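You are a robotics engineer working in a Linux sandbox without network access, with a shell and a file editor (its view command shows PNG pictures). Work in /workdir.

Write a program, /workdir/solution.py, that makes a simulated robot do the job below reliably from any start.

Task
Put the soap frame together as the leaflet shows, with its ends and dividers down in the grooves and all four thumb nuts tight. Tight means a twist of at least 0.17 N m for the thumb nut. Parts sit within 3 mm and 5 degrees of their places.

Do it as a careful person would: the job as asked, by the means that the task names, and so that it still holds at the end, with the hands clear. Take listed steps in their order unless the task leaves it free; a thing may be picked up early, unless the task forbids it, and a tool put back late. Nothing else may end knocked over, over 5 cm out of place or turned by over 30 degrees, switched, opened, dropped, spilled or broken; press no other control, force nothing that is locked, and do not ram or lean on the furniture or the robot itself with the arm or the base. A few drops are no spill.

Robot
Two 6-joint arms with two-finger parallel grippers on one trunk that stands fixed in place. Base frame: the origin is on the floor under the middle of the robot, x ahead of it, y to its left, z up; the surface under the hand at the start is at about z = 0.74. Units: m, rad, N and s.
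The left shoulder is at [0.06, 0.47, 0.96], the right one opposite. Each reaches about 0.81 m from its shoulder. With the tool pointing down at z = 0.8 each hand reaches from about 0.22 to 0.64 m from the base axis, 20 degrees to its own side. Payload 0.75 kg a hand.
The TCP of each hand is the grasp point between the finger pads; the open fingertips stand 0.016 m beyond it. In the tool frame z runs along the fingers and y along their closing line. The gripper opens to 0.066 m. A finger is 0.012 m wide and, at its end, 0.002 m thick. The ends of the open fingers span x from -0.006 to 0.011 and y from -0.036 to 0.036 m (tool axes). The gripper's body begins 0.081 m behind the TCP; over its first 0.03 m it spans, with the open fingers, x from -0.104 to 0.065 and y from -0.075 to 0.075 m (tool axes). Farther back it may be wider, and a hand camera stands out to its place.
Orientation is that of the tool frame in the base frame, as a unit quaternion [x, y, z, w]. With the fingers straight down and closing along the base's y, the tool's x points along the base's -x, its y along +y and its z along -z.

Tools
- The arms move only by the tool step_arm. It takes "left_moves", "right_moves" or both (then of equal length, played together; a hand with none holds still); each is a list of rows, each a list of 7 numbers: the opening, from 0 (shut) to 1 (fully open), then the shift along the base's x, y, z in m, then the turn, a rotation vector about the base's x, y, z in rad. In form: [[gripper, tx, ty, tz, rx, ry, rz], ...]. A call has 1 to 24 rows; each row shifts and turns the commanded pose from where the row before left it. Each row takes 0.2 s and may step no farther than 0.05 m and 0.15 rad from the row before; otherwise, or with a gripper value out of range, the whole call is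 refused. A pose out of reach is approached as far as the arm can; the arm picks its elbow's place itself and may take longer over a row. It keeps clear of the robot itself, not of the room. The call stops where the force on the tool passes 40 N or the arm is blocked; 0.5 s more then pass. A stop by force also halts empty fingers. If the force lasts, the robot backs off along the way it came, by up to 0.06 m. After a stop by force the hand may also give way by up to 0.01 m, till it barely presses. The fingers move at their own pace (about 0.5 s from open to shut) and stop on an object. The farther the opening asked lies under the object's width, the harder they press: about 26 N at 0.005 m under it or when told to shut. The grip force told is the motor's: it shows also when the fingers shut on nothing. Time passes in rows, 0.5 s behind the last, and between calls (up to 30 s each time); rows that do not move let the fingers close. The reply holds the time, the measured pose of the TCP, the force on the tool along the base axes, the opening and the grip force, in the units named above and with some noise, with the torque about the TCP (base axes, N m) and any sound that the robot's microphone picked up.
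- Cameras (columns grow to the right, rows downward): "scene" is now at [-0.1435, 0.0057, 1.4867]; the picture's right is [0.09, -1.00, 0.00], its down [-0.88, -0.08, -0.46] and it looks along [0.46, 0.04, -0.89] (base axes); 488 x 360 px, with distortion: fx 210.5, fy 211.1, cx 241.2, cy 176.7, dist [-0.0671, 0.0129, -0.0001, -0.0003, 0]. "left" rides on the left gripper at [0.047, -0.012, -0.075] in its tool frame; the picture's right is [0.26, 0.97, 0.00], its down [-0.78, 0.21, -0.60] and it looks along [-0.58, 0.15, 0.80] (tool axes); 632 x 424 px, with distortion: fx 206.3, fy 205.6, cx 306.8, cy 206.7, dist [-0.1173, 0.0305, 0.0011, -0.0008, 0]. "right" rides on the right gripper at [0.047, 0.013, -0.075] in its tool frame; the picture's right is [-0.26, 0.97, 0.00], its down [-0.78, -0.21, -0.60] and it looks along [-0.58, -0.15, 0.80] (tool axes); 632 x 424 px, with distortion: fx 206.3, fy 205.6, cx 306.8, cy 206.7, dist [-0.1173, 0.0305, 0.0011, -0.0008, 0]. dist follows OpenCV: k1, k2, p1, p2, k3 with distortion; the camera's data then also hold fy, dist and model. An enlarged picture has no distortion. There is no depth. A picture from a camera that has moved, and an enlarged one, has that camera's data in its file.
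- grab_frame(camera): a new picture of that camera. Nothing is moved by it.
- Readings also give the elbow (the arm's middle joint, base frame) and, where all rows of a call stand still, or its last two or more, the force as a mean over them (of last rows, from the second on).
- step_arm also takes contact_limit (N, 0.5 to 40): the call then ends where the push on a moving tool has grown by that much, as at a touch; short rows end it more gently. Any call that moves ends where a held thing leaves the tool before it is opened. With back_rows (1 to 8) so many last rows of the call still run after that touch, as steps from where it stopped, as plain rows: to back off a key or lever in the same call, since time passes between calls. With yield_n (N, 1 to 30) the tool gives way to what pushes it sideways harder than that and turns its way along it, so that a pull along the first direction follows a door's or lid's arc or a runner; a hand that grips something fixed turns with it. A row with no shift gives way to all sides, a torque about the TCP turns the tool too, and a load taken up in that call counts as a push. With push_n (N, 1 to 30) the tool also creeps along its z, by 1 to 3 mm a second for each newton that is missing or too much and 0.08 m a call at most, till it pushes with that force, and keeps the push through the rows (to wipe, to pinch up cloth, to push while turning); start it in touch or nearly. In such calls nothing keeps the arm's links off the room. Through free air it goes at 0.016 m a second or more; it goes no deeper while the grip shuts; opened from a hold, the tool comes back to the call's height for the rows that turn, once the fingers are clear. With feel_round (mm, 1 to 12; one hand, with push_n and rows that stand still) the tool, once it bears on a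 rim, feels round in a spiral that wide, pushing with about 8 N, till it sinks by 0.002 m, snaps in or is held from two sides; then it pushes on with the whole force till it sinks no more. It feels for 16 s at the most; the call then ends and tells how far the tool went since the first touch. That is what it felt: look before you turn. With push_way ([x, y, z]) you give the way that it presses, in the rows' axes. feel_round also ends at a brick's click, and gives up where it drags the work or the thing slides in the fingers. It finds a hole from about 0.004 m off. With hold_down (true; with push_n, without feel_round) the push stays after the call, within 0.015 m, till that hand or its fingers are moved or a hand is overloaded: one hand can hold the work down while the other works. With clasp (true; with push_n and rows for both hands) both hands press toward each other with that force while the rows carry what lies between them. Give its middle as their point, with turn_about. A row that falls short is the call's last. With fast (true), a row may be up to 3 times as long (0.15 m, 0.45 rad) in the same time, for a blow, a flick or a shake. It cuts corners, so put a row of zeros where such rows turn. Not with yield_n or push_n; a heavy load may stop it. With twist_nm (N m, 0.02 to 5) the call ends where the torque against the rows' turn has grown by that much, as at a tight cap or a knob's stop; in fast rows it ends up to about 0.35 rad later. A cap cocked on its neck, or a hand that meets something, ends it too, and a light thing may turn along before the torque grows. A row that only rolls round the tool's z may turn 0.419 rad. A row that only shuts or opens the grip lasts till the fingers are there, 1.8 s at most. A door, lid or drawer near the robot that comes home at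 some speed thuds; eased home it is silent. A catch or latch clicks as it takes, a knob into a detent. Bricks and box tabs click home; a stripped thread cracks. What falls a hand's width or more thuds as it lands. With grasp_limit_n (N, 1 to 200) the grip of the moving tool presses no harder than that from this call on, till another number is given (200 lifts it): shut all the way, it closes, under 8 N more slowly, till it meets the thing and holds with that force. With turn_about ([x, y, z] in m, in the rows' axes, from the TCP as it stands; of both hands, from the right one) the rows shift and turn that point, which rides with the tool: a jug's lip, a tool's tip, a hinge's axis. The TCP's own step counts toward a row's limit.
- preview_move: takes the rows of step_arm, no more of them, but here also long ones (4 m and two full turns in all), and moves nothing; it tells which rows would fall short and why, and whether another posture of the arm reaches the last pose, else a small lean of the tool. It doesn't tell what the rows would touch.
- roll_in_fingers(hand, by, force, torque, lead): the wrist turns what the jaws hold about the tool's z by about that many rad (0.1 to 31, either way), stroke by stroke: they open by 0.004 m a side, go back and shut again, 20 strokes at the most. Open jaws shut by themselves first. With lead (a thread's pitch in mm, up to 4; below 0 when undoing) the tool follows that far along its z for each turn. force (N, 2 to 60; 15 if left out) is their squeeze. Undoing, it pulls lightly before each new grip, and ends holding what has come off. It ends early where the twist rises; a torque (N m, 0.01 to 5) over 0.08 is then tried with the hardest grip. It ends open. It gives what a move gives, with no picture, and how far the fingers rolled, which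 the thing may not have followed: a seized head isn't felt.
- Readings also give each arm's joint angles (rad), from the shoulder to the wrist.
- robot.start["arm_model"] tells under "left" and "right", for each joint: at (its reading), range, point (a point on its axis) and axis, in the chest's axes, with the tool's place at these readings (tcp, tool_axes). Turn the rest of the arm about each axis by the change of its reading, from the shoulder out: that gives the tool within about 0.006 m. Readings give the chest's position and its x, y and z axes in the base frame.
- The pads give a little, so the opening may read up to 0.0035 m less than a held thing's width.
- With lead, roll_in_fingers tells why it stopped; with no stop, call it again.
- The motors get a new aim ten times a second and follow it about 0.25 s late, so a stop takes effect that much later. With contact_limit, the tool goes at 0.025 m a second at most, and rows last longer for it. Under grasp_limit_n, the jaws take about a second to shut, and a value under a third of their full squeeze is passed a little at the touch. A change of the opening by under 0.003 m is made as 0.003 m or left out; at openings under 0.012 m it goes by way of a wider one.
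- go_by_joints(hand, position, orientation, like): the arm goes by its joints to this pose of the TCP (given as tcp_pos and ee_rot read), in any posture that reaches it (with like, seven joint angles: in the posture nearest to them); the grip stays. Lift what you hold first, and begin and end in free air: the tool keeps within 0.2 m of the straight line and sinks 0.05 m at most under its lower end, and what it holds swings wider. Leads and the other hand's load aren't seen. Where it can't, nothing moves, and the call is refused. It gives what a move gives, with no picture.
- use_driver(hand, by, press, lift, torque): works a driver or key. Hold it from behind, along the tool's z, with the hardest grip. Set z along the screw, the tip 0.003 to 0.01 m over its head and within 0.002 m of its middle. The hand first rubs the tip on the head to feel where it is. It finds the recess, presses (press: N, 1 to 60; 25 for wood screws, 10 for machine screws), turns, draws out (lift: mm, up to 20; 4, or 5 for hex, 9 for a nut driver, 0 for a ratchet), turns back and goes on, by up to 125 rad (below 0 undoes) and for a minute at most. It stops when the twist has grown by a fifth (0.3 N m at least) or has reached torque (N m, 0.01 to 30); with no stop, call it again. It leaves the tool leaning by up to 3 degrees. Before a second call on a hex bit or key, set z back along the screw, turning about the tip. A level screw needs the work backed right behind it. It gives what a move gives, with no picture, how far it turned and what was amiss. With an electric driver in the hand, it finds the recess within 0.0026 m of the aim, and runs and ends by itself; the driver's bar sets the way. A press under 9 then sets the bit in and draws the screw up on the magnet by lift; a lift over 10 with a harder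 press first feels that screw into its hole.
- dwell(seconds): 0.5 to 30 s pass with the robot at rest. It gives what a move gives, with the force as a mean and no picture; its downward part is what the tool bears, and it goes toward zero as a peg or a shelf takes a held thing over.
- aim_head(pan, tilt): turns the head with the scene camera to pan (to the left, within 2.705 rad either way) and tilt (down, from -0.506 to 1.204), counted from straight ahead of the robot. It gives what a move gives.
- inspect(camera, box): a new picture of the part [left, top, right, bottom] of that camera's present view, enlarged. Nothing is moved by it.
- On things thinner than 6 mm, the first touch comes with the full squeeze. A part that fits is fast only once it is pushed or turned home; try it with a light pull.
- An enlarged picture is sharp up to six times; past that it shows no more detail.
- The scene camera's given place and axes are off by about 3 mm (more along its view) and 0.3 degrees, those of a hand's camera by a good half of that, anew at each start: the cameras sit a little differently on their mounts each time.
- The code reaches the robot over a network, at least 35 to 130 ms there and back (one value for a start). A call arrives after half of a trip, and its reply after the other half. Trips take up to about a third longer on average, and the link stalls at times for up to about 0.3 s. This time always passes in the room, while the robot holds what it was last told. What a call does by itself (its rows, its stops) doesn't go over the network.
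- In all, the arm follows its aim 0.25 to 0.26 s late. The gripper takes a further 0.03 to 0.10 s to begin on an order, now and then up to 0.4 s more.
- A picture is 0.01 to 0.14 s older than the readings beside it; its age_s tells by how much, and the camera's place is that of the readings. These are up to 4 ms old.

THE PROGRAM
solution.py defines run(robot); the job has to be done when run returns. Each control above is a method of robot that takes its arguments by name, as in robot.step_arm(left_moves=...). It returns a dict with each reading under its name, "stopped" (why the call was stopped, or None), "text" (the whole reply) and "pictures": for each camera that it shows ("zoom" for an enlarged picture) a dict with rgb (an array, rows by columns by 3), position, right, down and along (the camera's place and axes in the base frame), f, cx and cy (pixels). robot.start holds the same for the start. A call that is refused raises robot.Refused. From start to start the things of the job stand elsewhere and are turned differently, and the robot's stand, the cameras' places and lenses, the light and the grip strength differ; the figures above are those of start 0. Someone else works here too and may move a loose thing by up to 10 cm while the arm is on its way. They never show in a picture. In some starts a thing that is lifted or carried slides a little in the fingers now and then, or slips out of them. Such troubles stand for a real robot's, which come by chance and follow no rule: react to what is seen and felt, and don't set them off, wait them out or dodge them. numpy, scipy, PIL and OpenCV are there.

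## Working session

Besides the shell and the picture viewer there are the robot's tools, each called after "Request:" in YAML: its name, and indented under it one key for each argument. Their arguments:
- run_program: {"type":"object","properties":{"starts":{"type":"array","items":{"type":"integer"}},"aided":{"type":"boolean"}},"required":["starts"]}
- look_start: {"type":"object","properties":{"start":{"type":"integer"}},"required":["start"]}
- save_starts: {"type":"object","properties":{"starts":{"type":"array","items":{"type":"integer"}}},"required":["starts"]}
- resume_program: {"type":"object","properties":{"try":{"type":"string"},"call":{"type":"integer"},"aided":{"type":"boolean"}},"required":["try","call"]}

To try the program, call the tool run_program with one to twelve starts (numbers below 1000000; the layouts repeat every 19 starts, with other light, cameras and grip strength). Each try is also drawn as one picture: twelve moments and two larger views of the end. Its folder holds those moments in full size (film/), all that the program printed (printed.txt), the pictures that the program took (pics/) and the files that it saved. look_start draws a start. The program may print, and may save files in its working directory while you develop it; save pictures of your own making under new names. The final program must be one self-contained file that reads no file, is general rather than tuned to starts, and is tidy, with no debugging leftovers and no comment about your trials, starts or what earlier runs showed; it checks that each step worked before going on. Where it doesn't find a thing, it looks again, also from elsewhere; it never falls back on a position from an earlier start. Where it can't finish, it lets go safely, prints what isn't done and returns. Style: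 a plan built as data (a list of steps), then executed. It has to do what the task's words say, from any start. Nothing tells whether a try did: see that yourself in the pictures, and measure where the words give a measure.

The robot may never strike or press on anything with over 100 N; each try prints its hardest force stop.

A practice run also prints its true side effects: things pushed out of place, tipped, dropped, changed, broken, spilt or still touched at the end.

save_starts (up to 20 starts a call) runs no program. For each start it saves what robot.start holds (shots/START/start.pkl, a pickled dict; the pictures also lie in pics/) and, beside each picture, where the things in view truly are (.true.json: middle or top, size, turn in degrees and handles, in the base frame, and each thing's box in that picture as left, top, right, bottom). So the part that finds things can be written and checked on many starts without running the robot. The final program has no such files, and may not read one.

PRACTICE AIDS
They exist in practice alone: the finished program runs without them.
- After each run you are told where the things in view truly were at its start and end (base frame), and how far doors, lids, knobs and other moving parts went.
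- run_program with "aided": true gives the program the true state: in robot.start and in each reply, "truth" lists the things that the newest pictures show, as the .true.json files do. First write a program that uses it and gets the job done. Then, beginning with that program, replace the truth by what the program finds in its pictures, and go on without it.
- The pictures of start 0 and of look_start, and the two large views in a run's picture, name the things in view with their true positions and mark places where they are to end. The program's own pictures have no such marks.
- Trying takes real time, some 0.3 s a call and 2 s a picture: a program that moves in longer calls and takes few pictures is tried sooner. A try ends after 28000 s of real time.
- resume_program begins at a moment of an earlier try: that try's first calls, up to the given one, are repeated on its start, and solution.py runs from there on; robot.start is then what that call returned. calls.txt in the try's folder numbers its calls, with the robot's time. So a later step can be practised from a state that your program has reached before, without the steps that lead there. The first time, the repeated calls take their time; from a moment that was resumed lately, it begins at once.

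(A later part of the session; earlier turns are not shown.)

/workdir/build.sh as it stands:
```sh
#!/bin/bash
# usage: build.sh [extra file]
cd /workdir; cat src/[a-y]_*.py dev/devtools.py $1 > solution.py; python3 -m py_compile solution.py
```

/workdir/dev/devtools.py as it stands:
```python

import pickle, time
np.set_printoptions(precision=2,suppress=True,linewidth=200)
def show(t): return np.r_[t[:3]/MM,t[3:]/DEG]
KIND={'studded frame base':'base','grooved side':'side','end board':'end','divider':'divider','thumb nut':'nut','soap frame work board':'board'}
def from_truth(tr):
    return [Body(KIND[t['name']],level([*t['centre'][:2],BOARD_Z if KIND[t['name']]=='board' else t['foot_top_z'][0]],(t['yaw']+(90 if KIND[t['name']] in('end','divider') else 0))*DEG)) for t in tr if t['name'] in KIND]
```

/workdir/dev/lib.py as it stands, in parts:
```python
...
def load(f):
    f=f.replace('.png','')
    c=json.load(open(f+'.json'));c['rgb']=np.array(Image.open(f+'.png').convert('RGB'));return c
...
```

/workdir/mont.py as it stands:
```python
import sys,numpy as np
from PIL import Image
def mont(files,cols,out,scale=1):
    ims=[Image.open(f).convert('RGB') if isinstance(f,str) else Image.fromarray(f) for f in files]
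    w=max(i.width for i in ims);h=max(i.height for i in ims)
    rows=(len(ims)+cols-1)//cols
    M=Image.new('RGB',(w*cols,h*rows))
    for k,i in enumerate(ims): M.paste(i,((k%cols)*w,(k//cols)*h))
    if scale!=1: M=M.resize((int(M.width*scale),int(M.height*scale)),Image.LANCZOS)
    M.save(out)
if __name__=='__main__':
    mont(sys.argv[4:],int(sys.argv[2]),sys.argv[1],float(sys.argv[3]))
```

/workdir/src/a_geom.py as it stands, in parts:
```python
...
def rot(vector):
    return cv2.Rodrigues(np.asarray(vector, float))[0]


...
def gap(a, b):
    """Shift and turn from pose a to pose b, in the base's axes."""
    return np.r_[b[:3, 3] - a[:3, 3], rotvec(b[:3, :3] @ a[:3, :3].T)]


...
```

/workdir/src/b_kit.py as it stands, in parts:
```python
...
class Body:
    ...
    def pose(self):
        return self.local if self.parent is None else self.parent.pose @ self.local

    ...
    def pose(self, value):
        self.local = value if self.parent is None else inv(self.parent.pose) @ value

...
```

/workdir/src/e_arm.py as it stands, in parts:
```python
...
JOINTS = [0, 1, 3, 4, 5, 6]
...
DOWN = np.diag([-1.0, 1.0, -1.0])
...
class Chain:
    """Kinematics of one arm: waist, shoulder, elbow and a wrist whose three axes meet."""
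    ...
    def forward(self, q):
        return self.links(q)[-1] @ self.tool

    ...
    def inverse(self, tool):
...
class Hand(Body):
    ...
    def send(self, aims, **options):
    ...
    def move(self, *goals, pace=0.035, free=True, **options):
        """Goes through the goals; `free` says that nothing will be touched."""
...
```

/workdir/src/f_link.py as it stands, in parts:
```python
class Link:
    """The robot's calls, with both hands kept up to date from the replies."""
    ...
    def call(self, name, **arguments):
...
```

Request:
run_program:
  starts: [0]
  aided: true

```text
start 0: the program ran to its end; ended at 208 s after 227 calls; force stops 0; side effects: none; picture: runs/005_start0/film.png
truly, at the start (base frame, m): studded frame base middle [0.429, 0.133, 0.795], turned 165.0 degrees; grooved side middle [0.367, 0.494, 0.779], turned 115.0 degrees; grooved side middle [0.512, 0.455, 0.779], turned -90.0 degrees; end board middle [0.343, -0.011, 0.779], turned -90.0 degrees; end board middle [0.343, -0.057, 0.779], turned -90.0 degrees; divider middle [0.343, -0.103, 0.779], turned -90.0 degrees; divider middle [0.343, -0.149, 0.779], turned -90.0 degrees; divider middle [0.343, -0.195, 0.779], turned -90.0 degrees; thumb nut middle [0.532, -0.2, 0.757], turned -163.0 degrees; thumb nut middle [0.57, -0.094, 0.757], turned 151.0 degrees; thumb nut middle [0.419, -0.24, 0.757], turned -116.0 degrees; thumb nut middle [0.268, -0.073, 0.757], turned -89.0 degrees; soap frame work board middle [0.422, 0.174, 0.751], turned -90.0 degrees
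truly, at the end (base frame, m): studded frame base middle [0.414, 0.234, 0.795], turned 132.0 degrees; grooved side middle [0.367, 0.494, 0.779], turned 115.0 degrees; grooved side middle [0.512, 0.455, 0.779], turned -90.0 degrees; end board middle [0.343, -0.011, 0.779], turned -90.0 degrees; end board middle [0.343, -0.057, 0.779], turned -90.0 degrees; divider middle [0.343, -0.103, 0.779], turned -90.0 degrees; divider middle [0.343, -0.149, 0.779], turned -90.0 degrees; divider middle [0.343, -0.195, 0.779], turned -90.0 degrees; thumb nut middle [0.532, -0.2, 0.757], turned -163.0 degrees; thumb nut middle [0.57, -0.094, 0.757], turned 151.0 degrees; thumb nut middle [0.419, -0.24, 0.757], turned -116.0 degrees; thumb nut middle [0.268, -0.072, 0.757], turned -89.0 degrees
n [ 1.17 -0.41  0.29  0.05 -0.18 -0.03]
  down [ 1.13 -1.4  -0.71 -0.05 -0.25 -0.04]
  down [ 0.38 -1.17  1.49 -0.02 -0.09 -0.03]
settle True 1 [-0.15 -0.22 -1.21  0.06  0.21  0.07] [1.56 9.53 5.14 2.2  3.47 2.71]
settle False 8 [-0.07 -0.83  0.41 -0.2  -0.38  0.13] [1.83 8.43 5.14 2.24 3.47 2.27]
settle False 8 [-0.17 -0.52  0.09  0.29  0.46  0.19] [2.05 8.83 5.1  2.22 3.54 1.53]
  down [ 0.88 -1.17  0.39 -0.08 -0.21  0.01]
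  down [-0.4  -0.33 -0.51  0.07  0.18 -0.23]
  down [-0.21 -0.32  0.09  0.07  0.18 -0.3 ]
  down [ 0.41 -0.32  1.19  0.08 -0.24  0.11]
settle False 8 [-0.67  0.04  0.38  0.02 -0.36 -0.08] [2.92 9.14 5.1  2.78 3.53 2.87]
219 look [-1.28  2.14  2.88  1.77  0.71 -2.17] 0.8366666666666667
time_s: 198.2
left_tcp_pos: [0.3274, 0.2043, 0.8211]
left_ee_rot: [-0.023, 1.0, -0.018, -0.003]
left_contact_force: [2.3, -1.1, 7.2]
left_mean force: [1.78, -0.86, 6.09]
left_wrist_torque: [0.11, 0.19, 0.06]
left_width: 0.0056
left_finger_force: 25.9
left_joint angles: [0.766, 0.328, 0.0, 1.991, 0.042, 0.803, 0.784]
left_elbow: [0.1701, 0.364, 1.225]
right_tcp_pos: [0.2954, -0.4557, 1.0111]
right_ee_rot: [-0.025, 0.999, -0.017, -0.011]
right_contact_force: [8.1, 1.8, 2.0]
right_mean force: [7.99, 1.18, 1.53]
right_wrist_torque: [0.13, -0.25, 0.0]
right_width: 0.0661
right_finger_force: 0.0
right_joint angles: [0.089, -0.377, 0.0, 2.117, -0.033, 1.428, 0.042]
right_elbow: [0.005, -0.4749, 1.2609]
left joints allow a turn about the tool's z of: [3.84, -2.269]
chest position: [-0.0001, -0.0001, 0.9599]
chest axes: [[1.0, 0.0, 0.0001], [0.0, 1.0, 0.0], [-0.0001, 0.0, 1.0]]
head pan, tilt: [0.091, 1.091]
time_s: 202.8
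left_tcp_pos: [0.3677, 0.3491, 0.8203]
left_ee_rot: [-0.016, 1.0, -0.022, -0.002]
left_contact_force: [10.4, -5.2, -8.2]
left_wrist_torque: [0.14, 0.18, 0.03]
left_width: 0.0059
left_finger_force: 26.3
left_joint angles: [0.349, 0.222, 0.0, 2.171, 0.063, 0.74, 0.335]
left_elbow: [0.1759, 0.428, 1.2401]
right_tcp_pos: [0.2953, -0.4557, 1.0111]
right_ee_rot: [-0.025, 0.999, -0.017, -0.011]
right_contact_force: [8.3, 0.8, 0.7]
right_wrist_torque: [0.14, -0.26, -0.03]
right_width: 0.0661
right_finger_force: 0.0
right_joint angles: [0.089, -0.377, 0.0, 2.117, -0.033, 1.428, 0.042]
right_elbow: [0.005, -0.4749, 1.2609]
left joints allow a turn about the tool's z of: [3.316, -2.618]
chest position: [-0.0, -0.0001, 0.9599]
chest axes: [[1.0, 0.0, 0.0], [0.0, 1.0, 0.0], [0.0, 0.0, 1.0]]
head pan, tilt: [0.091, 1.091] [ 1.12  4.38  0.82  0.61 -0.31  0.33]
```

```bash
cd /workdir; d=$(ls -d runs/*|tail -1); grep -v '^right\|^chest\|^head' $d/printed.txt
```

```text
8 look [-0.7   1.98  3.06  2.1   0.5  -1.9 ] 0.8187702265372169
23 look [ 3.47  4.78 -1.94  2.38 -1.82 -3.12] 0.9127725856697819
40 look [-1.32  2.13  2.34  2.07  0.73 -2.17] 0.8898678414096917
43 look [ 1.84  3.78  3.39  1.73  0.96 -2.06] 0.9467213114754098
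47 look [ 0.72  6.06  2.67  1.78  0.99 -2.46] 0.9267399267399268
51 look [-0.82  0.69  2.78  2.22  0.39 -1.55] 0.939622641509434
54 look [-0.88  1.36  2.35  2.19  0.68 -1.26] 0.896551724137931
move [-0.99 -2.11 -0.15 -0.1   0.38  0.04]
settle False 8 [-0.28  0.56  0.15  0.59  0.4   0.04] [ 3.   13.    6.    1.51  4.77  1.2 ]
settle False 8 [ 0.23 -0.35  0.32  0.08 -0.46 -0.  ] [ 3.   12.85  3.98  0.82  2.37  2.05]
settle False 8 [-0.45  0.73 -1.44  0.03 -0.21 -0.03] [ 3.   12.85  3.98  0.96  3.7   0.94]
  down [-0.06  0.34  0.36  0.05 -0.09 -0.03]
  down [ 0.05  0.27 -0.24  0.18  0.01 -0.03]
  down [ 0.73 -0.26  0.86  0.05 -0.09 -0.16]
  down [ 1.34 -0.84  3.65 -0.24 -0.51 -0.04]
settle True 3 [ 0.07  0.13 -1.36 -0.01 -0.05 -0.07] [ 3.   12.85  3.98  1.3   3.7   0.94]
settle True 6 [ 0.23  0.1   0.13  0.01 -0.02 -0.14] [ 3.   13.16  3.98  1.28  3.7   1.51]
settle False 8 [-0.46  0.16  2.16  0.11 -0.23 -0.1 ] [ 3.   13.16  2.83  0.85  2.42  1.57]
  down [ 0.87  1.24 -1.14 -0.21 -0.06  0.36]
  down [-0.2   1.8  -3.14  0.17  0.12  0.14]
  down [-0.19  1.73 -4.24  0.3   0.21  0.25]
  down [ 0.56 -0.82  0.96 -0.17  0.17  0.03]
settle False 8 [ 2.36 -2.02 -1.85 -0.15 -0.39  0.29] [ 3.   13.16  2.73  0.78  2.16  2.21]
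settle False 8 [ 0.81 -1.02 -0.01  0.18  0.03 -0.19] [ 2.25 13.16  2.73  1.44  4.33  1.17]
settle False 8 [ 1.08  0.11 -0.02  0.04 -0.75  0.41] [ 2.25 12.88  4.55  1.11  4.29  1.39]
  down [-0.9   0.47 -0.    0.3   0.26 -0.03]
  down [-0.96  0.39 -2.9   0.11  0.53 -0.03]
  down [-1.77  1.01 -3.7   0.13  0.64 -0.03]
  down [-0.32  0.33 -0.1   0.04  0.07 -0.04]
settle False 8 [-0.02  0.41 -0.12  0.23  0.23  0.11] [ 2.25 12.88  4.78  1.69  4.17  1.75]
move [ 0.03  0.28 -9.05 -0.69  1.2   0.24]
settle False 8 [ 0.88 -2.83  2.55 -0.32  0.19 -0.03] [ 1.84 11.64  4.78  2.14  4.17  1.27]
settle True 3 [ 0.25  0.23  0.03  0.   -0.27 -0.06] [ 1.84 11.64  5.21  2.27  3.66  1.31]
settle True 3 [ 0.22  0.15 -0.31  0.39  0.29 -0.12] [ 1.84 12.11  5.28  2.51  3.47  0.79]
  down [ 0.58 -1.97  1.49 -0.46 -0.29  0.12]
  down [ 0.75 -0.85  1.79 -0.34 -0.05  0.03]
  down [ 1.17 -1.33 -0.31 -0.53 -0.18  0.03]
  down [-0.72  0.61  0.09 -0.18 -0.09  0.03]
settle False 8 [ 1.16 -0.69  0.83  0.11  0.24  0.07] [ 2.32 12.11  6.24  1.91  4.7   0.56]
settle False 8 [ 0.59 -0.13  1.25 -0.49 -0.68  0.25] [1.66 9.74 5.14 1.9  3.47 2.13]
settle False 8 [ 0.25  0.35 -0.61  0.11  0.14 -0.12] [1.56 9.53 5.14 1.97 3.47 2.71]
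  down [ 1.36 -0.31 -0.31  0.05 -0.18 -0.03]
  down [ 1.17 -0.41  0.29  0.05 -0.18 -0.03]
  down [ 1.13 -1.4  -0.71 -0.05 -0.25 -0.04]
  down [ 0.38 -1.17  1.49 -0.02 -0.09 -0.03]
settle True 1 [-0.15 -0.22 -1.21  0.06  0.21  0.07] [1.56 9.53 5.14 2.2  3.47 2.71]
settle False 8 [-0.07 -0.83  0.41 -0.2  -0.38  0.13] [1.83 8.43 5.14 2.24 3.47 2.27]
settle False 8 [-0.17 -0.52  0.09  0.29  0.46  0.19] [2.05 8.83 5.1  2.22 3.54 1.53]
  down [ 0.88 -1.17  0.39 -0.08 -0.21  0.01]
  down [-0.4  -0.33 -0.51  0.07  0.18 -0.23]
  down [-0.21 -0.32  0.09  0.07  0.18 -0.3 ]
  down [ 0.41 -0.32  1.19  0.08 -0.24  0.11]
settle False 8 [-0.67  0.04  0.38  0.02 -0.36 -0.08] [2.92 9.14 5.1  2.78 3.53 2.87]
219 look [-1.28  2.14  2.88  1.77  0.71 -2.17] 0.8366666666666667
time_s: 198.2
left_tcp_pos: [0.3274, 0.2043, 0.8211]
left_ee_rot: [-0.023, 1.0, -0.018, -0.003]
left_contact_force: [2.3, -1.1, 7.2]
left_mean force: [1.78, -0.86, 6.09]
left_wrist_torque: [0.11, 0.19, 0.06]
left_width: 0.0056
left_finger_force: 25.9
left_joint angles: [0.766, 0.328, 0.0, 1.991, 0.042, 0.803, 0.784]
left_elbow: [0.1701, 0.364, 1.225]
left joints allow a turn about the tool's z of: [3.84, -2.269]
time_s: 202.8
left_tcp_pos: [0.3677, 0.3491, 0.8203]
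left_ee_rot: [-0.016, 1.0, -0.022, -0.002]
left_contact_force: [10.4, -5.2, -8.2]
left_wrist_torque: [0.14, 0.18, 0.03]
left_width: 0.0059
left_finger_force: 26.3
left_joint angles: [0.349, 0.222, 0.0, 2.171, 0.063, 0.74, 0.335]
left_elbow: [0.1759, 0.428, 1.2401]
left joints allow a turn about the tool's z of: [3.316, -2.618]
```

```bash
cd /workdir/dev; python3 - <<'E'
from lib import *
np.set_printoptions(precision=1,suppress=True,linewidth=200)
L=pickle.load(open('/workdir/runs/005_start0/log.pkl','rb'))
S=[l for l in L if l[1]=='settle']
try:
    import matplotlib; print('mpl ok')
except Exception as e: print(e)
d=pickle.load(open('/workdir/shots/0/start.pkl','rb'));c=Chain(d,'left')
aim=pose(d['left_tcp_pos'],Rotation.from_quat(d['left_ee_rot']).as_matrix())
A=[];Q=[];QE=[];N=[]
for l in L:
    if l[1]=='call' and 'left_moves' in l[3]:
        for r in l[3]['left_moves']: aim=pose(aim[:3,3]+r[1:4],rot(r[4:])@aim[:3,:3])
        r=l[4];q=c.inverse(pose(r['left_tcp_pos'],Rotation.from_quat(r['left_ee_rot']).as_matrix()))
        if 56<l[0]<216: A.append(c.inverse(aim));Q.append(q);QE.append(np.array(r['left_joint angles'])[JOINTS]);N.append(l[0])
A,Q,QE=map(np.array,(A,Q,QE))
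k=np.argmax(abs(np.diff(Q[:,5])))+1
im=np.full((1200,1700,3),255,'u1')
for j in range(6):
    for a,b in((0,k),(k,len(A))):
        m=np.median(Q[a:b,j]);ma=np.median(A[a:b,j]-Q[a:b,j])+m
        sc=[8,3,3,8,4,6][j]
        for D,mm,col in((A,ma,(255,0,0)),(Q,m,(0,0,255)),(QE,m,(0,160,0))):
            pts=np.c_[np.arange(a,b)*10+10,j*200+100-np.clip((D[a:b,j]-mm)*1000*sc,-99,99)].astype('i4')
            cv2.polylines(im,[pts],False,col,1,cv2.LINE_AA)
    cv2.line(im,(0,j*200),(1700,j*200),(0,0,0))
Image.fromarray(im).save('/workdir/pics/m.png')
for s in S[:26]: print(s[0],'push',s[4]*1000,'dq',s[5]*1000)
print((Q-QE).std(0)*1000)
E
```

```text
No module named 'matplotlib'
56 push [ 0.   0.   0.  12.5 -1.2 -8.2] dq [ 0.6 -1.9  3.9  4.6 -2.5  1.1]
57 push [ 0.   0.   0.   4.7 -3.  -2.7] dq [ 0.2  0.3 -0.5  4.6 -0.4  0.9]
58 push [ 0.   0.   0.   0.  -2.2 -3.4] dq [ -0.5   0.6  -1.2   7.7   1.1 -14.8]
59 push [  0.    0.    0.  -11.4  -2.   18. ] dq [ 0.1 -0.8  1.6 -6.4 -6.8 15.9]
60 push [  0.    0.    0.   -0.9  10.2 -10.1] dq [ -0.3  -2.1   3.    0.8  -3.5 -10.8]
61 push [ 0.   0.   0.  -1.1  3.8  9.1] dq [ 0.2  0.1 -0.5 -6.1  6.2 10.3]
62 push [  0.    0.    0.    9.1 -11.4  -7.1] dq [-0.   1.5 -3.  10.  -2.1 -4.9]
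63 push [ 0.   0.   2.6 -8.5  0.   0. ] dq [ 0.7 -1.5  4.7 -5.7 -4.3  0.2]
64 push [  0.   37.6 -32.3  -4.9  37.1   3.4] dq [ -0.5  12.3 -30.4  -6.   43.   -1.8]
65 push [  0.    4.6   0.    5.2 -11.1   1.4] dq [ -0.2   2.5   3.6   2.4 -10.    5.1]
66 push [ 0.   0.   0.   0.   5.4 -7.4] dq [-0.   0.6 -1.4  1.7 -0.3 -2.5]
67 push [ 0.   0.   0.  -4.5  3.1 -1.4] dq [-0.5  0.3 -0.3 -4.6  0.5 -1.2]
68 push [ 0.   0.   0.   6.2  2.9 -0.9] dq [ 0.2  0.4 -0.6  4.6 -0.3 -1. ]
69 push [ 0.   0.   0.  -3.   3.6  0. ] dq [ 0.6  0.3 -0.5 -1.8  1.3  1.1]
70 push [ 0.   0.   0.  -0.6  2.9  0. ] dq [0. 0. 0. 0. 0. 0.]
71 push [ 0.   0.   0.  -0.6  2.9  0. ] dq [-1.6 -0.4  2.9  2.2  1.  -2.2]
72 push [ 0.   0.   0.  -2.3 -7.4 -2.4] dq [ 1.   0.2 -2.5 -0.7  5.   1.3]
73 push [ 0.   0.8  0.  -3.7 -5.  -2.2] dq [ 0.1 -0.4  1.6 -5.7 -2.3 -6.7]
74 push [ 0.   0.4  0.   3.5 -4.4  8.7] dq [ -0.7   0.    2.4   2.6 -13.6   6.5]
75 push [ 0.   0.   0.   0.7 14.1 -6. ] dq [ 0.1  0.1  0.5  2.7  7.4 -8.7]
76 push [ 0.   0.  -1.4 -3.5  0.   8.3] dq [ 0.1 -0.1  0.2 -0.6  2.6  4.3]
77 push [ 0.   0.  -3.5 -1.7  0.   1.7] dq [ 0.   0.4 -0.7 -3.5  2.3 11.2]
78 push [  0.    1.2  -5.1   3.7   0.  -12.4] dq [ -0.5  -1.1  -7.3   1.9   0.4 -13. ]
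79 push [0.  3.6 0.  0.8 1.8 5.4] dq [ 0.4  1.8 -0.7  1.1  0.5  4.1]
84 push [ 0.  -5.4 -4.9 -0.8  0.   1. ] dq [ 0.3 -4.8 -7.1 -5.1  0.7  2.2]
85 push [0.  0.  0.  5.3 1.8 0. ] dq [-0.3 -2.   0.6  1.7  0.4 -0.7]
[0.7 0.9 1.4 1.1 1.4 1.3]
```

View /workdir/pics/m.png

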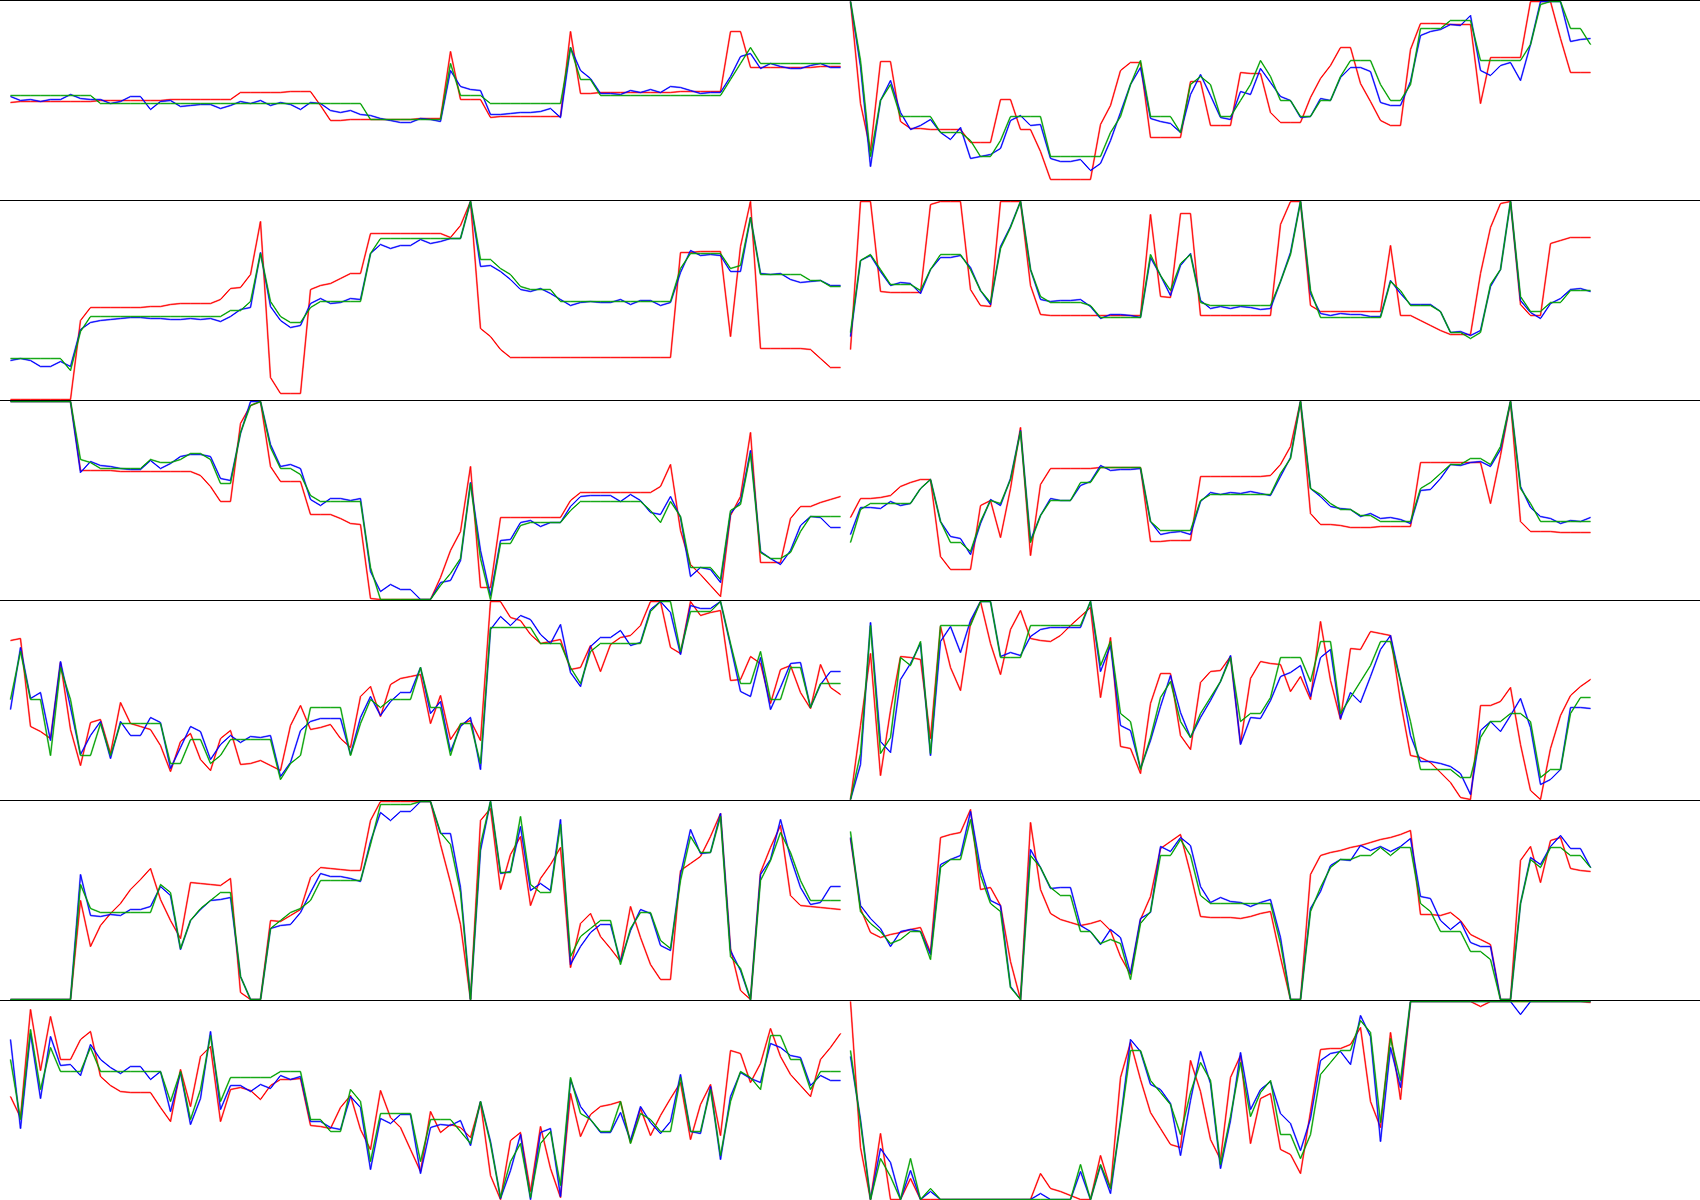

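```bash
cd /workdir; cat > dev/x2.py <<'E'
def run(robot):
    link=Link(robot)
    L,R=link.hands
    def dn(p,yaw): return pose(p,rot(Z*yaw)@DOWN)
    L.move(dn([0.45,0.135,0.90],-0.26))
    def enc(): return np.array(link.last['left_joint angles'])[JOINTS]
    out=[]
    for mode in ('plain','still','detour'):
      for j in (0,2,3,4,5):
        qa=L.chain.inverse(L.aim);q0=enc();r=[];oth=[];ts=[]
        seq=[3,6,9,12,15,18,15,12,9,6,3,0,-3,0,3,6]
        for v in seq:
            t=link.last['time_s']
            q=qa+np.eye(6)[j]*v/1000
            a=L.chain.forward(q)
            L.send({'plain':[a],'still':[a]*4,'detour':[L.chain.forward(q+np.eye(6)[5]*0.05),a]}[mode])
            d=(enc()-q0)*1000;r.append(int(round(d[j])));oth.append(d);ts.append(link.last['time_s']-t)
        print(mode,j,r,np.ptp(oth,axis=0),max(ts))
    print(seq)
E
./build.sh dev/x2.py
```

```text
(no output)
```

Request:
run_program:
  starts: [0]
  aided: true

```text
start 0: the program ran to its end; ended at 251 s after 241 calls; force stops 0; side effects: none; picture: runs/006_start0/film.png
truly, at the start (base frame, m): studded frame base middle [0.429, 0.133, 0.795], turned 165.0 degrees; grooved side middle [0.367, 0.494, 0.779], turned 115.0 degrees; grooved side middle [0.512, 0.455, 0.779], turned -90.0 degrees; end board middle [0.343, -0.011, 0.779], turned -90.0 degrees; end board middle [0.343, -0.057, 0.779], turned -90.0 degrees; divider middle [0.343, -0.103, 0.779], turned -90.0 degrees; divider middle [0.343, -0.149, 0.779], turned -90.0 degrees; divider middle [0.343, -0.195, 0.779], turned -90.0 degrees; thumb nut middle [0.532, -0.2, 0.757], turned -163.0 degrees; thumb nut middle [0.57, -0.094, 0.757], turned 151.0 degrees; thumb nut middle [0.419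, -0.24, 0.757], turned -116.0 degrees; thumb nut middle [0.268, -0.073, 0.757], turned -89.0 degrees; soap frame work board middle [0.422, 0.174, 0.751], turned -90.0 degrees
truly, at the end (base frame, m): studded frame base middle [0.429, 0.133, 0.795], turned 165.0 degrees; grooved side middle [0.367, 0.494, 0.779], turned 115.0 degrees; grooved side middle [0.512, 0.455, 0.779], turned -90.0 degrees; end board middle [0.343, -0.011, 0.779], turned -90.0 degrees; end board middle [0.343, -0.057, 0.779], turned -90.0 degrees; divider middle [0.343, -0.103, 0.779], turned -90.0 degrees; divider middle [0.343, -0.149, 0.779], turned -90.0 degrees; divider middle [0.343, -0.195, 0.779], turned -90.0 degrees; thumb nut middle [0.532, -0.2, 0.757], turned -163.0 degrees; thumb nut middle [0.57, -0.094, 0.757], turned 151.0 degrees; thumb nut middle [0.419, -0.24, 0.757], turned -116.0 degrees; thumb nut middle [0.268, -0.073, 0.757], turned -89.0 degrees; soap frame work board middle [0.422, 0.174, 0.751], turned -90.0 degrees; soap frame leaflet middle [0.758, 0.142, 0.873], turned -100.0 degrees
plain 0 [0, 0, 5, 9, 12, 16, 16, 14, 11, 5, 4, 4, -2, -2, -2, 2] [18.  9. 14.  7.  5. 11.] 0.9000000000000004
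plain 2 [0, 0, 1, 8, 8, 14, 14, 14, 8, 7, 1, 1, 0, -2, 0, 0] [ 2.  2. 16.  0.  7.  5.] 0.9000000000000021
plain 3 [0, 3, 7, 12, 12, 15, 15, 15, 12, 12, 7, 7, 1, 1, 1, 5] [ 0.  0.  5. 15.  3.  2.] 0.9000000000000057
plain 4 [0, 3, 5, 5, 7, 17, 17, 16, 16, 16, 7, 7, 0, 3, 5, 5] [ 0.  0.  4.  5. 17.  2.] 0.8999999999999986
plain 5 [0, 0, 9, 9, 9, 21, 21, 21, 14, 9, 9, 9, 2, 2, 2, 7] [ 0.  0.  5.  3.  9. 21.] 0.9000000000000057
still 0 [0, 7, 8, 10, 14, 15, 15, 15, 14, 10, 7, 3, 1, 1, 1, 3] [15.  1.  6.  0. 11.  7.] 1.4000000000000057
still 2 [9, 9, 9, 9, 18, 19, 19, 16, 14, 13, 7, 7, 2, 4, 2, 2] [ 2.  0. 17.  0.  9.  5.] 1.4000000000000057
still 3 [0, 6, 6, 9, 14, 14, 14, 14, 14, 9, 9, 6, 0, 0, 4, 4] [ 0.  0.  7. 14.  5.  4.] 1.4000000000000057
still 4 [0, 3, 3, 3, 3, 10, 10, 10, 12, 9, 9, 9, -7, 2, 2, 2] [ 0.  0.  5.  5. 19.  2.] 1.4000000000000057
still 5 [0, 7, 7, 14, 14, 14, 14, 14, 14, 9, 7, 7, -2, -2, 11, 11] [ 0.  0.  7.  5. 10. 16.] 1.4000000000000057
detour 0 [3, 5, 8, 10, 12, 17, 17, 14, 10, 7, 5, 3, 0, 0, 0, 5] [17.  0.  5.  4. 13. 11.] 1.0
detour 2 [3, 3, 12, 12, 12, 15, 15, 17, 15, 14, 7, 3, 2, 2, 2, 3] [ 0.  0. 15.  4. 11.  9.] 1.0999999999999943
detour 3 [5, 5, 9, 11, 11, 14, 14, 14, 12, 7, 4, 0, -2, -2, 2, 5] [ 0.  0.  5. 16.  9. 12.] 1.1000000000000227
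detour 4 [3, 7, 7, 9, 14, 16, 16, 10, 9, 9, 9, 0, 0, 0, 5, 10] [ 0.  0.  7.  5. 16. 10.] 1.0
detour 5 [5, 7, 5, 8, 14, 21, 8, 10, 8, 5, 0, 0, -2, 0, 2, 5] [ 0.  0.  3.  2.  5. 23.] 1.1000000000000227
[3, 6, 9, 12, 15, 18, 15, 12, 9, 6, 3, 0, -3, 0, 3, 6]
```

```bash
cd /workdir; cat > dev/x2.py <<'E'
def run(robot):
    np.set_printoptions(precision=1)
    link=Link(robot)
    L,R=link.hands
    def dn(p,yaw): return pose(p,rot(Z*yaw)@DOWN)
    L.move(dn([0.45,0.135,0.90],-0.26))
    def enc(): return np.array(link.last['left_joint angles'])[JOINTS]
    def test(name,rows):
        print(name);q0=enc();T=L.read;o=[]
        for r in rows:
            if r is None: link.call('dwell',seconds=1)
            else: link.call('step_arm',left_moves=[[1,*map(float,r)]])
            o.append([*np.round((enc()-q0)/1.745e-3),*np.round(gap(T,L.read)[:3]*1e4),round(link.last['left_contact_force'][0])])
        for n,c in zip('123456xyzF',np.array(o).astype(int).T): print(' ',n,*c)
    e=np.eye(6)
    test('dwell',[None]*5)
    test('tiny',[e[0]*1e-5*(-1)**i for i in range(10)])
    test('small',[e[0]*2e-4*(-1)**i for i in range(10)])
    test('yaw30',[e[5]*0.03*(-1)**i for i in range(12)])
    test('y10',[e[1]*0.01*(-1)**i for i in range(12)])
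    test('yaw1',[e[5]*0.001 for i in range(25)])
    test('y.2',[e[1]*-0.0002 for i in range(25)])
    print(robot.preview_move(left_moves=[[1,0.001,0,0,0,0,0.003]]))
E
./build.sh dev/x2.py
```

```text
(no output)
```

Request:
run_program:
  starts: [0]
  aided: true

```text
start 0: the program ran to its end; ended at 83 s after 101 calls; force stops 0; side effects: none; picture: runs/007_start0/film.png
truly, at the start (base frame, m): studded frame base middle [0.429, 0.133, 0.795], turned 165.0 degrees; grooved side middle [0.367, 0.494, 0.779], turned 115.0 degrees; grooved side middle [0.512, 0.455, 0.779], turned -90.0 degrees; end board middle [0.343, -0.011, 0.779], turned -90.0 degrees; end board middle [0.343, -0.057, 0.779], turned -90.0 degrees; divider middle [0.343, -0.103, 0.779], turned -90.0 degrees; divider middle [0.343, -0.149, 0.779], turned -90.0 degrees; divider middle [0.343, -0.195, 0.779], turned -90.0 degrees; thumb nut middle [0.532, -0.2, 0.757], turned -163.0 degrees; thumb nut middle [0.57, -0.094, 0.757], turned 151.0 degrees; thumb nut middle [0.419, -0.24, 0.757], turned -116.0 degrees; thumb nut middle [0.268, -0.073, 0.757], turned -89.0 degrees; soap frame work board middle [0.422, 0.174, 0.751], turned -90.0 degrees
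truly, at the end (base frame, m): studded frame base middle [0.429, 0.133, 0.795], turned 165.0 degrees; grooved side middle [0.367, 0.494, 0.779], turned 115.0 degrees; grooved side middle [0.512, 0.455, 0.779], turned -90.0 degrees; end board middle [0.343, -0.011, 0.779], turned -90.0 degrees; end board middle [0.343, -0.057, 0.779], turned -90.0 degrees; divider middle [0.343, -0.103, 0.779], turned -90.0 degrees; divider middle [0.343, -0.149, 0.779], turned -90.0 degrees; divider middle [0.343, -0.195, 0.779], turned -90.0 degrees; thumb nut middle [0.532, -0.2, 0.757], turned -163.0 degrees; thumb nut middle [0.57, -0.094, 0.757], turned 151.0 degrees; thumb nut middle [0.419, -0.24, 0.757], turned -116.0 degrees; thumb nut middle [0.268, -0.073, 0.757], turned -89.0 degrees; soap frame work board middle [0.422, 0.174, 0.751], turned -90.0 degrees; soap frame leaflet middle [0.758, 0.142, 0.873], turned -100.0 degrees
 0 0 0 0 0 1 1 1 1 1 2 2 2 2 2 2 2 3 3 3 3 3 3
  x 0 0 0 0 -5 -5 -5 -12 -12 -12 -10 -1 -4 -4 -4 -2 -2 3 3 -1 -1 -1 -1 -1 -1
  y 0 0 0 0 -7 -7 -7 -12 -12 -12 -14 -22 -31 -31 -31 -35 -35 -39 -39 -45 -45 -45 -45 -45 -45
  z 0 0 0 0 2 2 2 1 1 1 6 16 13 13 13 22 22 20 20 20 20 20 20 20 20
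  F -11 -10 -10 -9 -5 -4 -4 -6 -10 -10 -10 -12 -10 -10 -9 -11 -11 -11 -12 -11 -11 -11 -11 -10 -10
{'stopped': None, 'text': 'every row is in reach', 'every row is in reach': '', 'truth': [{'name': 'studded frame base', 'centre': [0.429, 0.133, 0.795], 'size': [0.27, 0.13, 0.093], 'yaw': 165.0, 'tilt': 0, 'foot_top_z': [0.749, 0.842]}, {'name': 'grooved side', 'centre': [0.367, 0.494, 0.779], 'size': [0.26, 0.018, 0.06], 'yaw': 115.0, 'tilt': 0, 'foot_top_z': [0.749, 0.809]}, {'name': 'grooved side', 'centre': [0.512, 0.455, 0.779], 'size': [0.26, 0.018, 0.06], 'yaw': -90.0, 'tilt': 0, 'foot_top_z': [0.749, 0.809]}, {'name': 'end board', 'centre': [0.343, -0.011, 0.779], 'size': [0.009, 0.078, 0.06], 'yaw': -90.0, 'tilt': 0, 'foot_top_z': [0.749, 0.809]}, {'name': 'end board', 'centre': [0.343, -0.057, 0.779], 'size': [0.009, 0.078, 0.06], 'yaw': -90.0, 'tilt': 0, 'foot_top_z': [0.749, 0.809]}, {'name': 'divider', 'centre': [0.343, -0.103, 0.779], 'size': [0.004, 0.078, 0.06], 'yaw': -90.0, 'tilt': 0, 'foot_top_z': [0.749, 0.809]}, {'name': 'divider', 'centre': [0.343, -0.149, 0.779], 'size': [0.004, 0.078, 0.06], 'yaw': -90.0, 'tilt': 0, 'foot_top_z': [0.749, 0.809]}, {'name': 'divider', 'centre': [0.343, -0.195, 0.779], 'size': [0.004, 0.078, 0.06], 'yaw': -90.0, 'tilt': 0, 'foot_top_z': [0.749, 0.809]}, {'name': 'thumb nut', 'centre': [0.532, -0.2, 0.757], 'size': [0.024, 0.024, 0.016], 'yaw': -163.0, 'tilt': 0, 'foot_top_z': [0.749, 0.765]}, {'name': 'thumb nut', 'centre': [0.57, -0.094, 0.757], 'size': [0.024, 0.024, 0.016], 'yaw': 151.0, 'tilt': 0, 'foot_top_z': [0.749, 0.765]}, {'name': 'thumb nut', 'centre': [0.419, -0.24, 0.757], 'size': [0.024, 0.024, 0.016], 'yaw': -116.0, 'tilt': 0, 'foot_top_z': [0.749, 0.765]}, {'name': 'thumb nut', 'centre': [0.268, -0.073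, 0.757], 'size': [0.024, 0.024, 0.016], 'yaw': -89.0, 'tilt': 0, 'foot_top_z': [0.749, 0.765]}, {'name': 'soap frame work board', 'centre': [0.422, 0.174, 0.751], 'size': [0.84, 0.34, 0.023], 'yaw': -90.0, 'tilt': 0, 'foot_top_z': [0.74, 0.763]}, {'name': 'soap frame leaflet', 'centre': [0.758, 0.142, 0.873], 'size': [0.42, 0.193, 0.265], 'yaw': -100.0, 'tilt': 0, 'foot_top_z': [0.74, 1.005]}], 'pictures': {}}
```

```bash
cd /workdir; d=$(ls -d runs/*|tail -1); head -45 $d/printed.txt
```

```text
dwell
  1 0 0 0 0 0
  2 2 2 2 2 2
  3 -4 -4 -4 -4 -4
  4 1 1 1 1 1
  5 0 0 0 0 0
  6 -1 -1 -1 -1 -1
  x 15 15 15 15 15
  y -10 -10 -10 -10 -10
  z 1 1 1 1 1
  F -12 -12 -12 -11 -11
tiny
  1 0 0 0 0 0 0 0 0 0 0
  2 0 0 0 0 0 0 0 0 0 0
  3 0 0 0 0 0 0 0 0 0 0
  4 0 0 0 0 0 0 0 0 0 0
  5 0 0 0 0 0 0 0 0 0 0
  6 0 0 0 0 0 0 0 0 0 0
  x 0 0 0 0 0 0 0 0 0 0
  y 0 0 0 0 0 0 0 0 0 0
  z 0 0 0 0 0 0 0 0 0 0
  F -12 -11 -11 -11 -11 -12 -11 -11 -12 -12
small
  1 0 0 0 -1 -1 -1 -1 -1 -1 -1
  2 0 0 0 1 1 1 1 1 1 1
  3 0 0 -1 -2 -2 -2 -2 -2 -2 -2
  4 0 0 0 0 0 0 0 0 0 0
  5 0 0 0 1 1 1 1 1 1 1
  6 -1 -1 -1 -2 -2 -2 -2 -2 -2 -2
  x 0 0 3 8 8 8 8 8 8 8
  y 0 0 -1 -3 -3 -3 -3 -3 -3 -3
  z 0 0 3 8 8 8 8 8 8 8
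  F -9 -8 -11 -9 -10 -10 -10 -10 -10 -10
yaw30
  1 0 -1 -1 -1 -1 -1 -1 -1 -1 -1 -1 -1
  2 0 0 0 0 0 0 0 0 0 0 0 0
  3 3 3 3 3 2 2 2 2 2 2 2 2
  4 0 2 -1 1 -1 1 1 -1 -2 -1 1 -1
  5 -5 -5 -5 -4 -3 -2 -3 -3 -4 -2 -3 -3
  6 12 0 15 -1 16 0 13 -1 13 0 11 3
  x -1 4 9 3 8 0 4 8 10 5 3 9
  y 0 5 15 11 15 10 7 11 13 15 6 13
  z -17 -16 -18 -18 -13 -13 -13 -13 -16 -14 -10 -11
  F 4 -4 -8 -10 -6 -9 3 -5 -6 -3 -5 -7
y10
```

```bash
cd /workdir; d=$(ls -d runs/*|tail -1); sed -n 45,77p $d/printed.txt
```

```text
y10
  1 -8 -2 -8 -1 -7 -1 -7 -1 -7 -1 -7 -1
  2 0 0 0 0 0 0 0 -1 -1 -2 -2 -1
  3 18 5 19 4 17 6 23 7 23 6 17 2
  4 2 2 2 2 2 2 2 2 2 2 2 2
  5 -7 -3 -8 -2 -7 -4 -10 -3 -10 -3 -7 -2
  6 -11 -7 -12 -7 -12 -7 -12 -7 -12 -6 -11 -6
  x -11 -10 -13 -7 -8 -13 -23 -13 -26 -13 -9 -1
  y 90 15 88 10 83 14 94 16 98 12 78 1
  z -95 -33 -98 -20 -89 -34 -114 -28 -111 -18 -72 2
  F 14 -8 13 -8 13 -8 15 -7 15 -9 11 -11
yaw1
  1 0 0 0 0 0 0 0 0 0 0 0 0 0 0 0 0 0 0 0 0 1 1 1 1 1
  2 0 0 0 0 0 0 0 1 1 1 1 1 1 1 1 1 1 1 1 1 1 1 1 1 1
  3 0 0 0 0 0 0 0 -4 -4 -4 -4 -4 -4 -1 -1 -1 -1 -1 -1 -1 -1 -1 -1 -1 -1
  4 0 0 0 0 0 0 0 0 0 0 0 0 0 0 0 0 0 0 0 0 -2 -2 -2 -2 -2
  5 0 0 0 0 0 0 0 4 4 4 4 4 4 -1 -1 -1 -1 -1 -1 -1 0 0 0 0 0
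  6 0 0 0 0 0 0 0 4 4 4 4 4 4 8 8 8 9 9 9 9 16 16 16 16 16
  x 0 0 0 0 0 0 0 1 1 1 1 1 1 2 2 2 2 2 2 2 5 1 1 1 3
  y -2 -1 -1 -1 -1 -1 -1 -1 -1 -1 -1 -1 -1 -2 -2 -2 -2 -2 -2 -2 3 4 4 4 3
  z -1 -1 -1 -1 -1 -1 -1 3 3 3 3 3 3 -13 -13 -13 -13 -13 -13 -13 -13 -14 -14 -14 -12
  F -11 -9 -10 -9 -8 -4 -9 -12 -11 -11 -11 -11 -5 5 5 6 -2 -3 -3 -2 -2 -5 -4 -5 -10
y.2
  1 0 0 0 0 1 1 1 2 2 2 2 2 3 3 3 3 3 3 3 4 4 4 4 4 4
  2 0 0 0 0 0 0 0 0 0 0 0 1 1 1 1 2 2 3 3 3 3 3 3 3 3
  3 0 0 0 0 0 0 0 0 0 0 -1 -4 -4 -4 -4 -7 -7 -10 -10 -10 -10 -10 -10 -10 -10
  4 0 0 0 0 0 0 0 0 0 0 0 0 0 0 0 0 0 0 0 0 0 0 0 0 0
  5 0 0 0 0 0 0 0 0 0 0 1 2 2 2 2 4 4 4 4 4 4 4 4 4 4
  6 0 0 0 0 0 0 0 1 1 1 1 1 2 2 2 2 2 2 2 3 3 3 3 3 3
  x 0 0 0 0 -5 -5 -5 -12 -12 -12 -10 -1 -4 -4 -4 -2 -2 3 3 -1 -1 -1 -1 -1 -1
  y 0 0 0 0 -7 -7 -7 -12 -12 -12 -14 -22 -31 -31 -31 -35 -35 -39 -39 -45 -45 -45 -45 -45 -45
  z 0 0 0 0 2 2 2 1 1 1 6 16 13 13 13 22 22 20 20 20 20 20 20 20 20
  F -11 -10 -10 -9 -5 -4 -4 -6 -10 -10 -10 -12 -10 -10 -9 -11 -11 -11 -12 -11 -11 -11 -11 -10 -10
```

```bash
cd /workdir; d=runs/005_start0/pics; python3 mont.py pics/m.png 4 0.75 $(ls $d/*zoom.png | sed -n '5,8p;11,12p;17,21p') $(ls $d/*left.png | sed -n 4p)
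```

```text
(no output)
```

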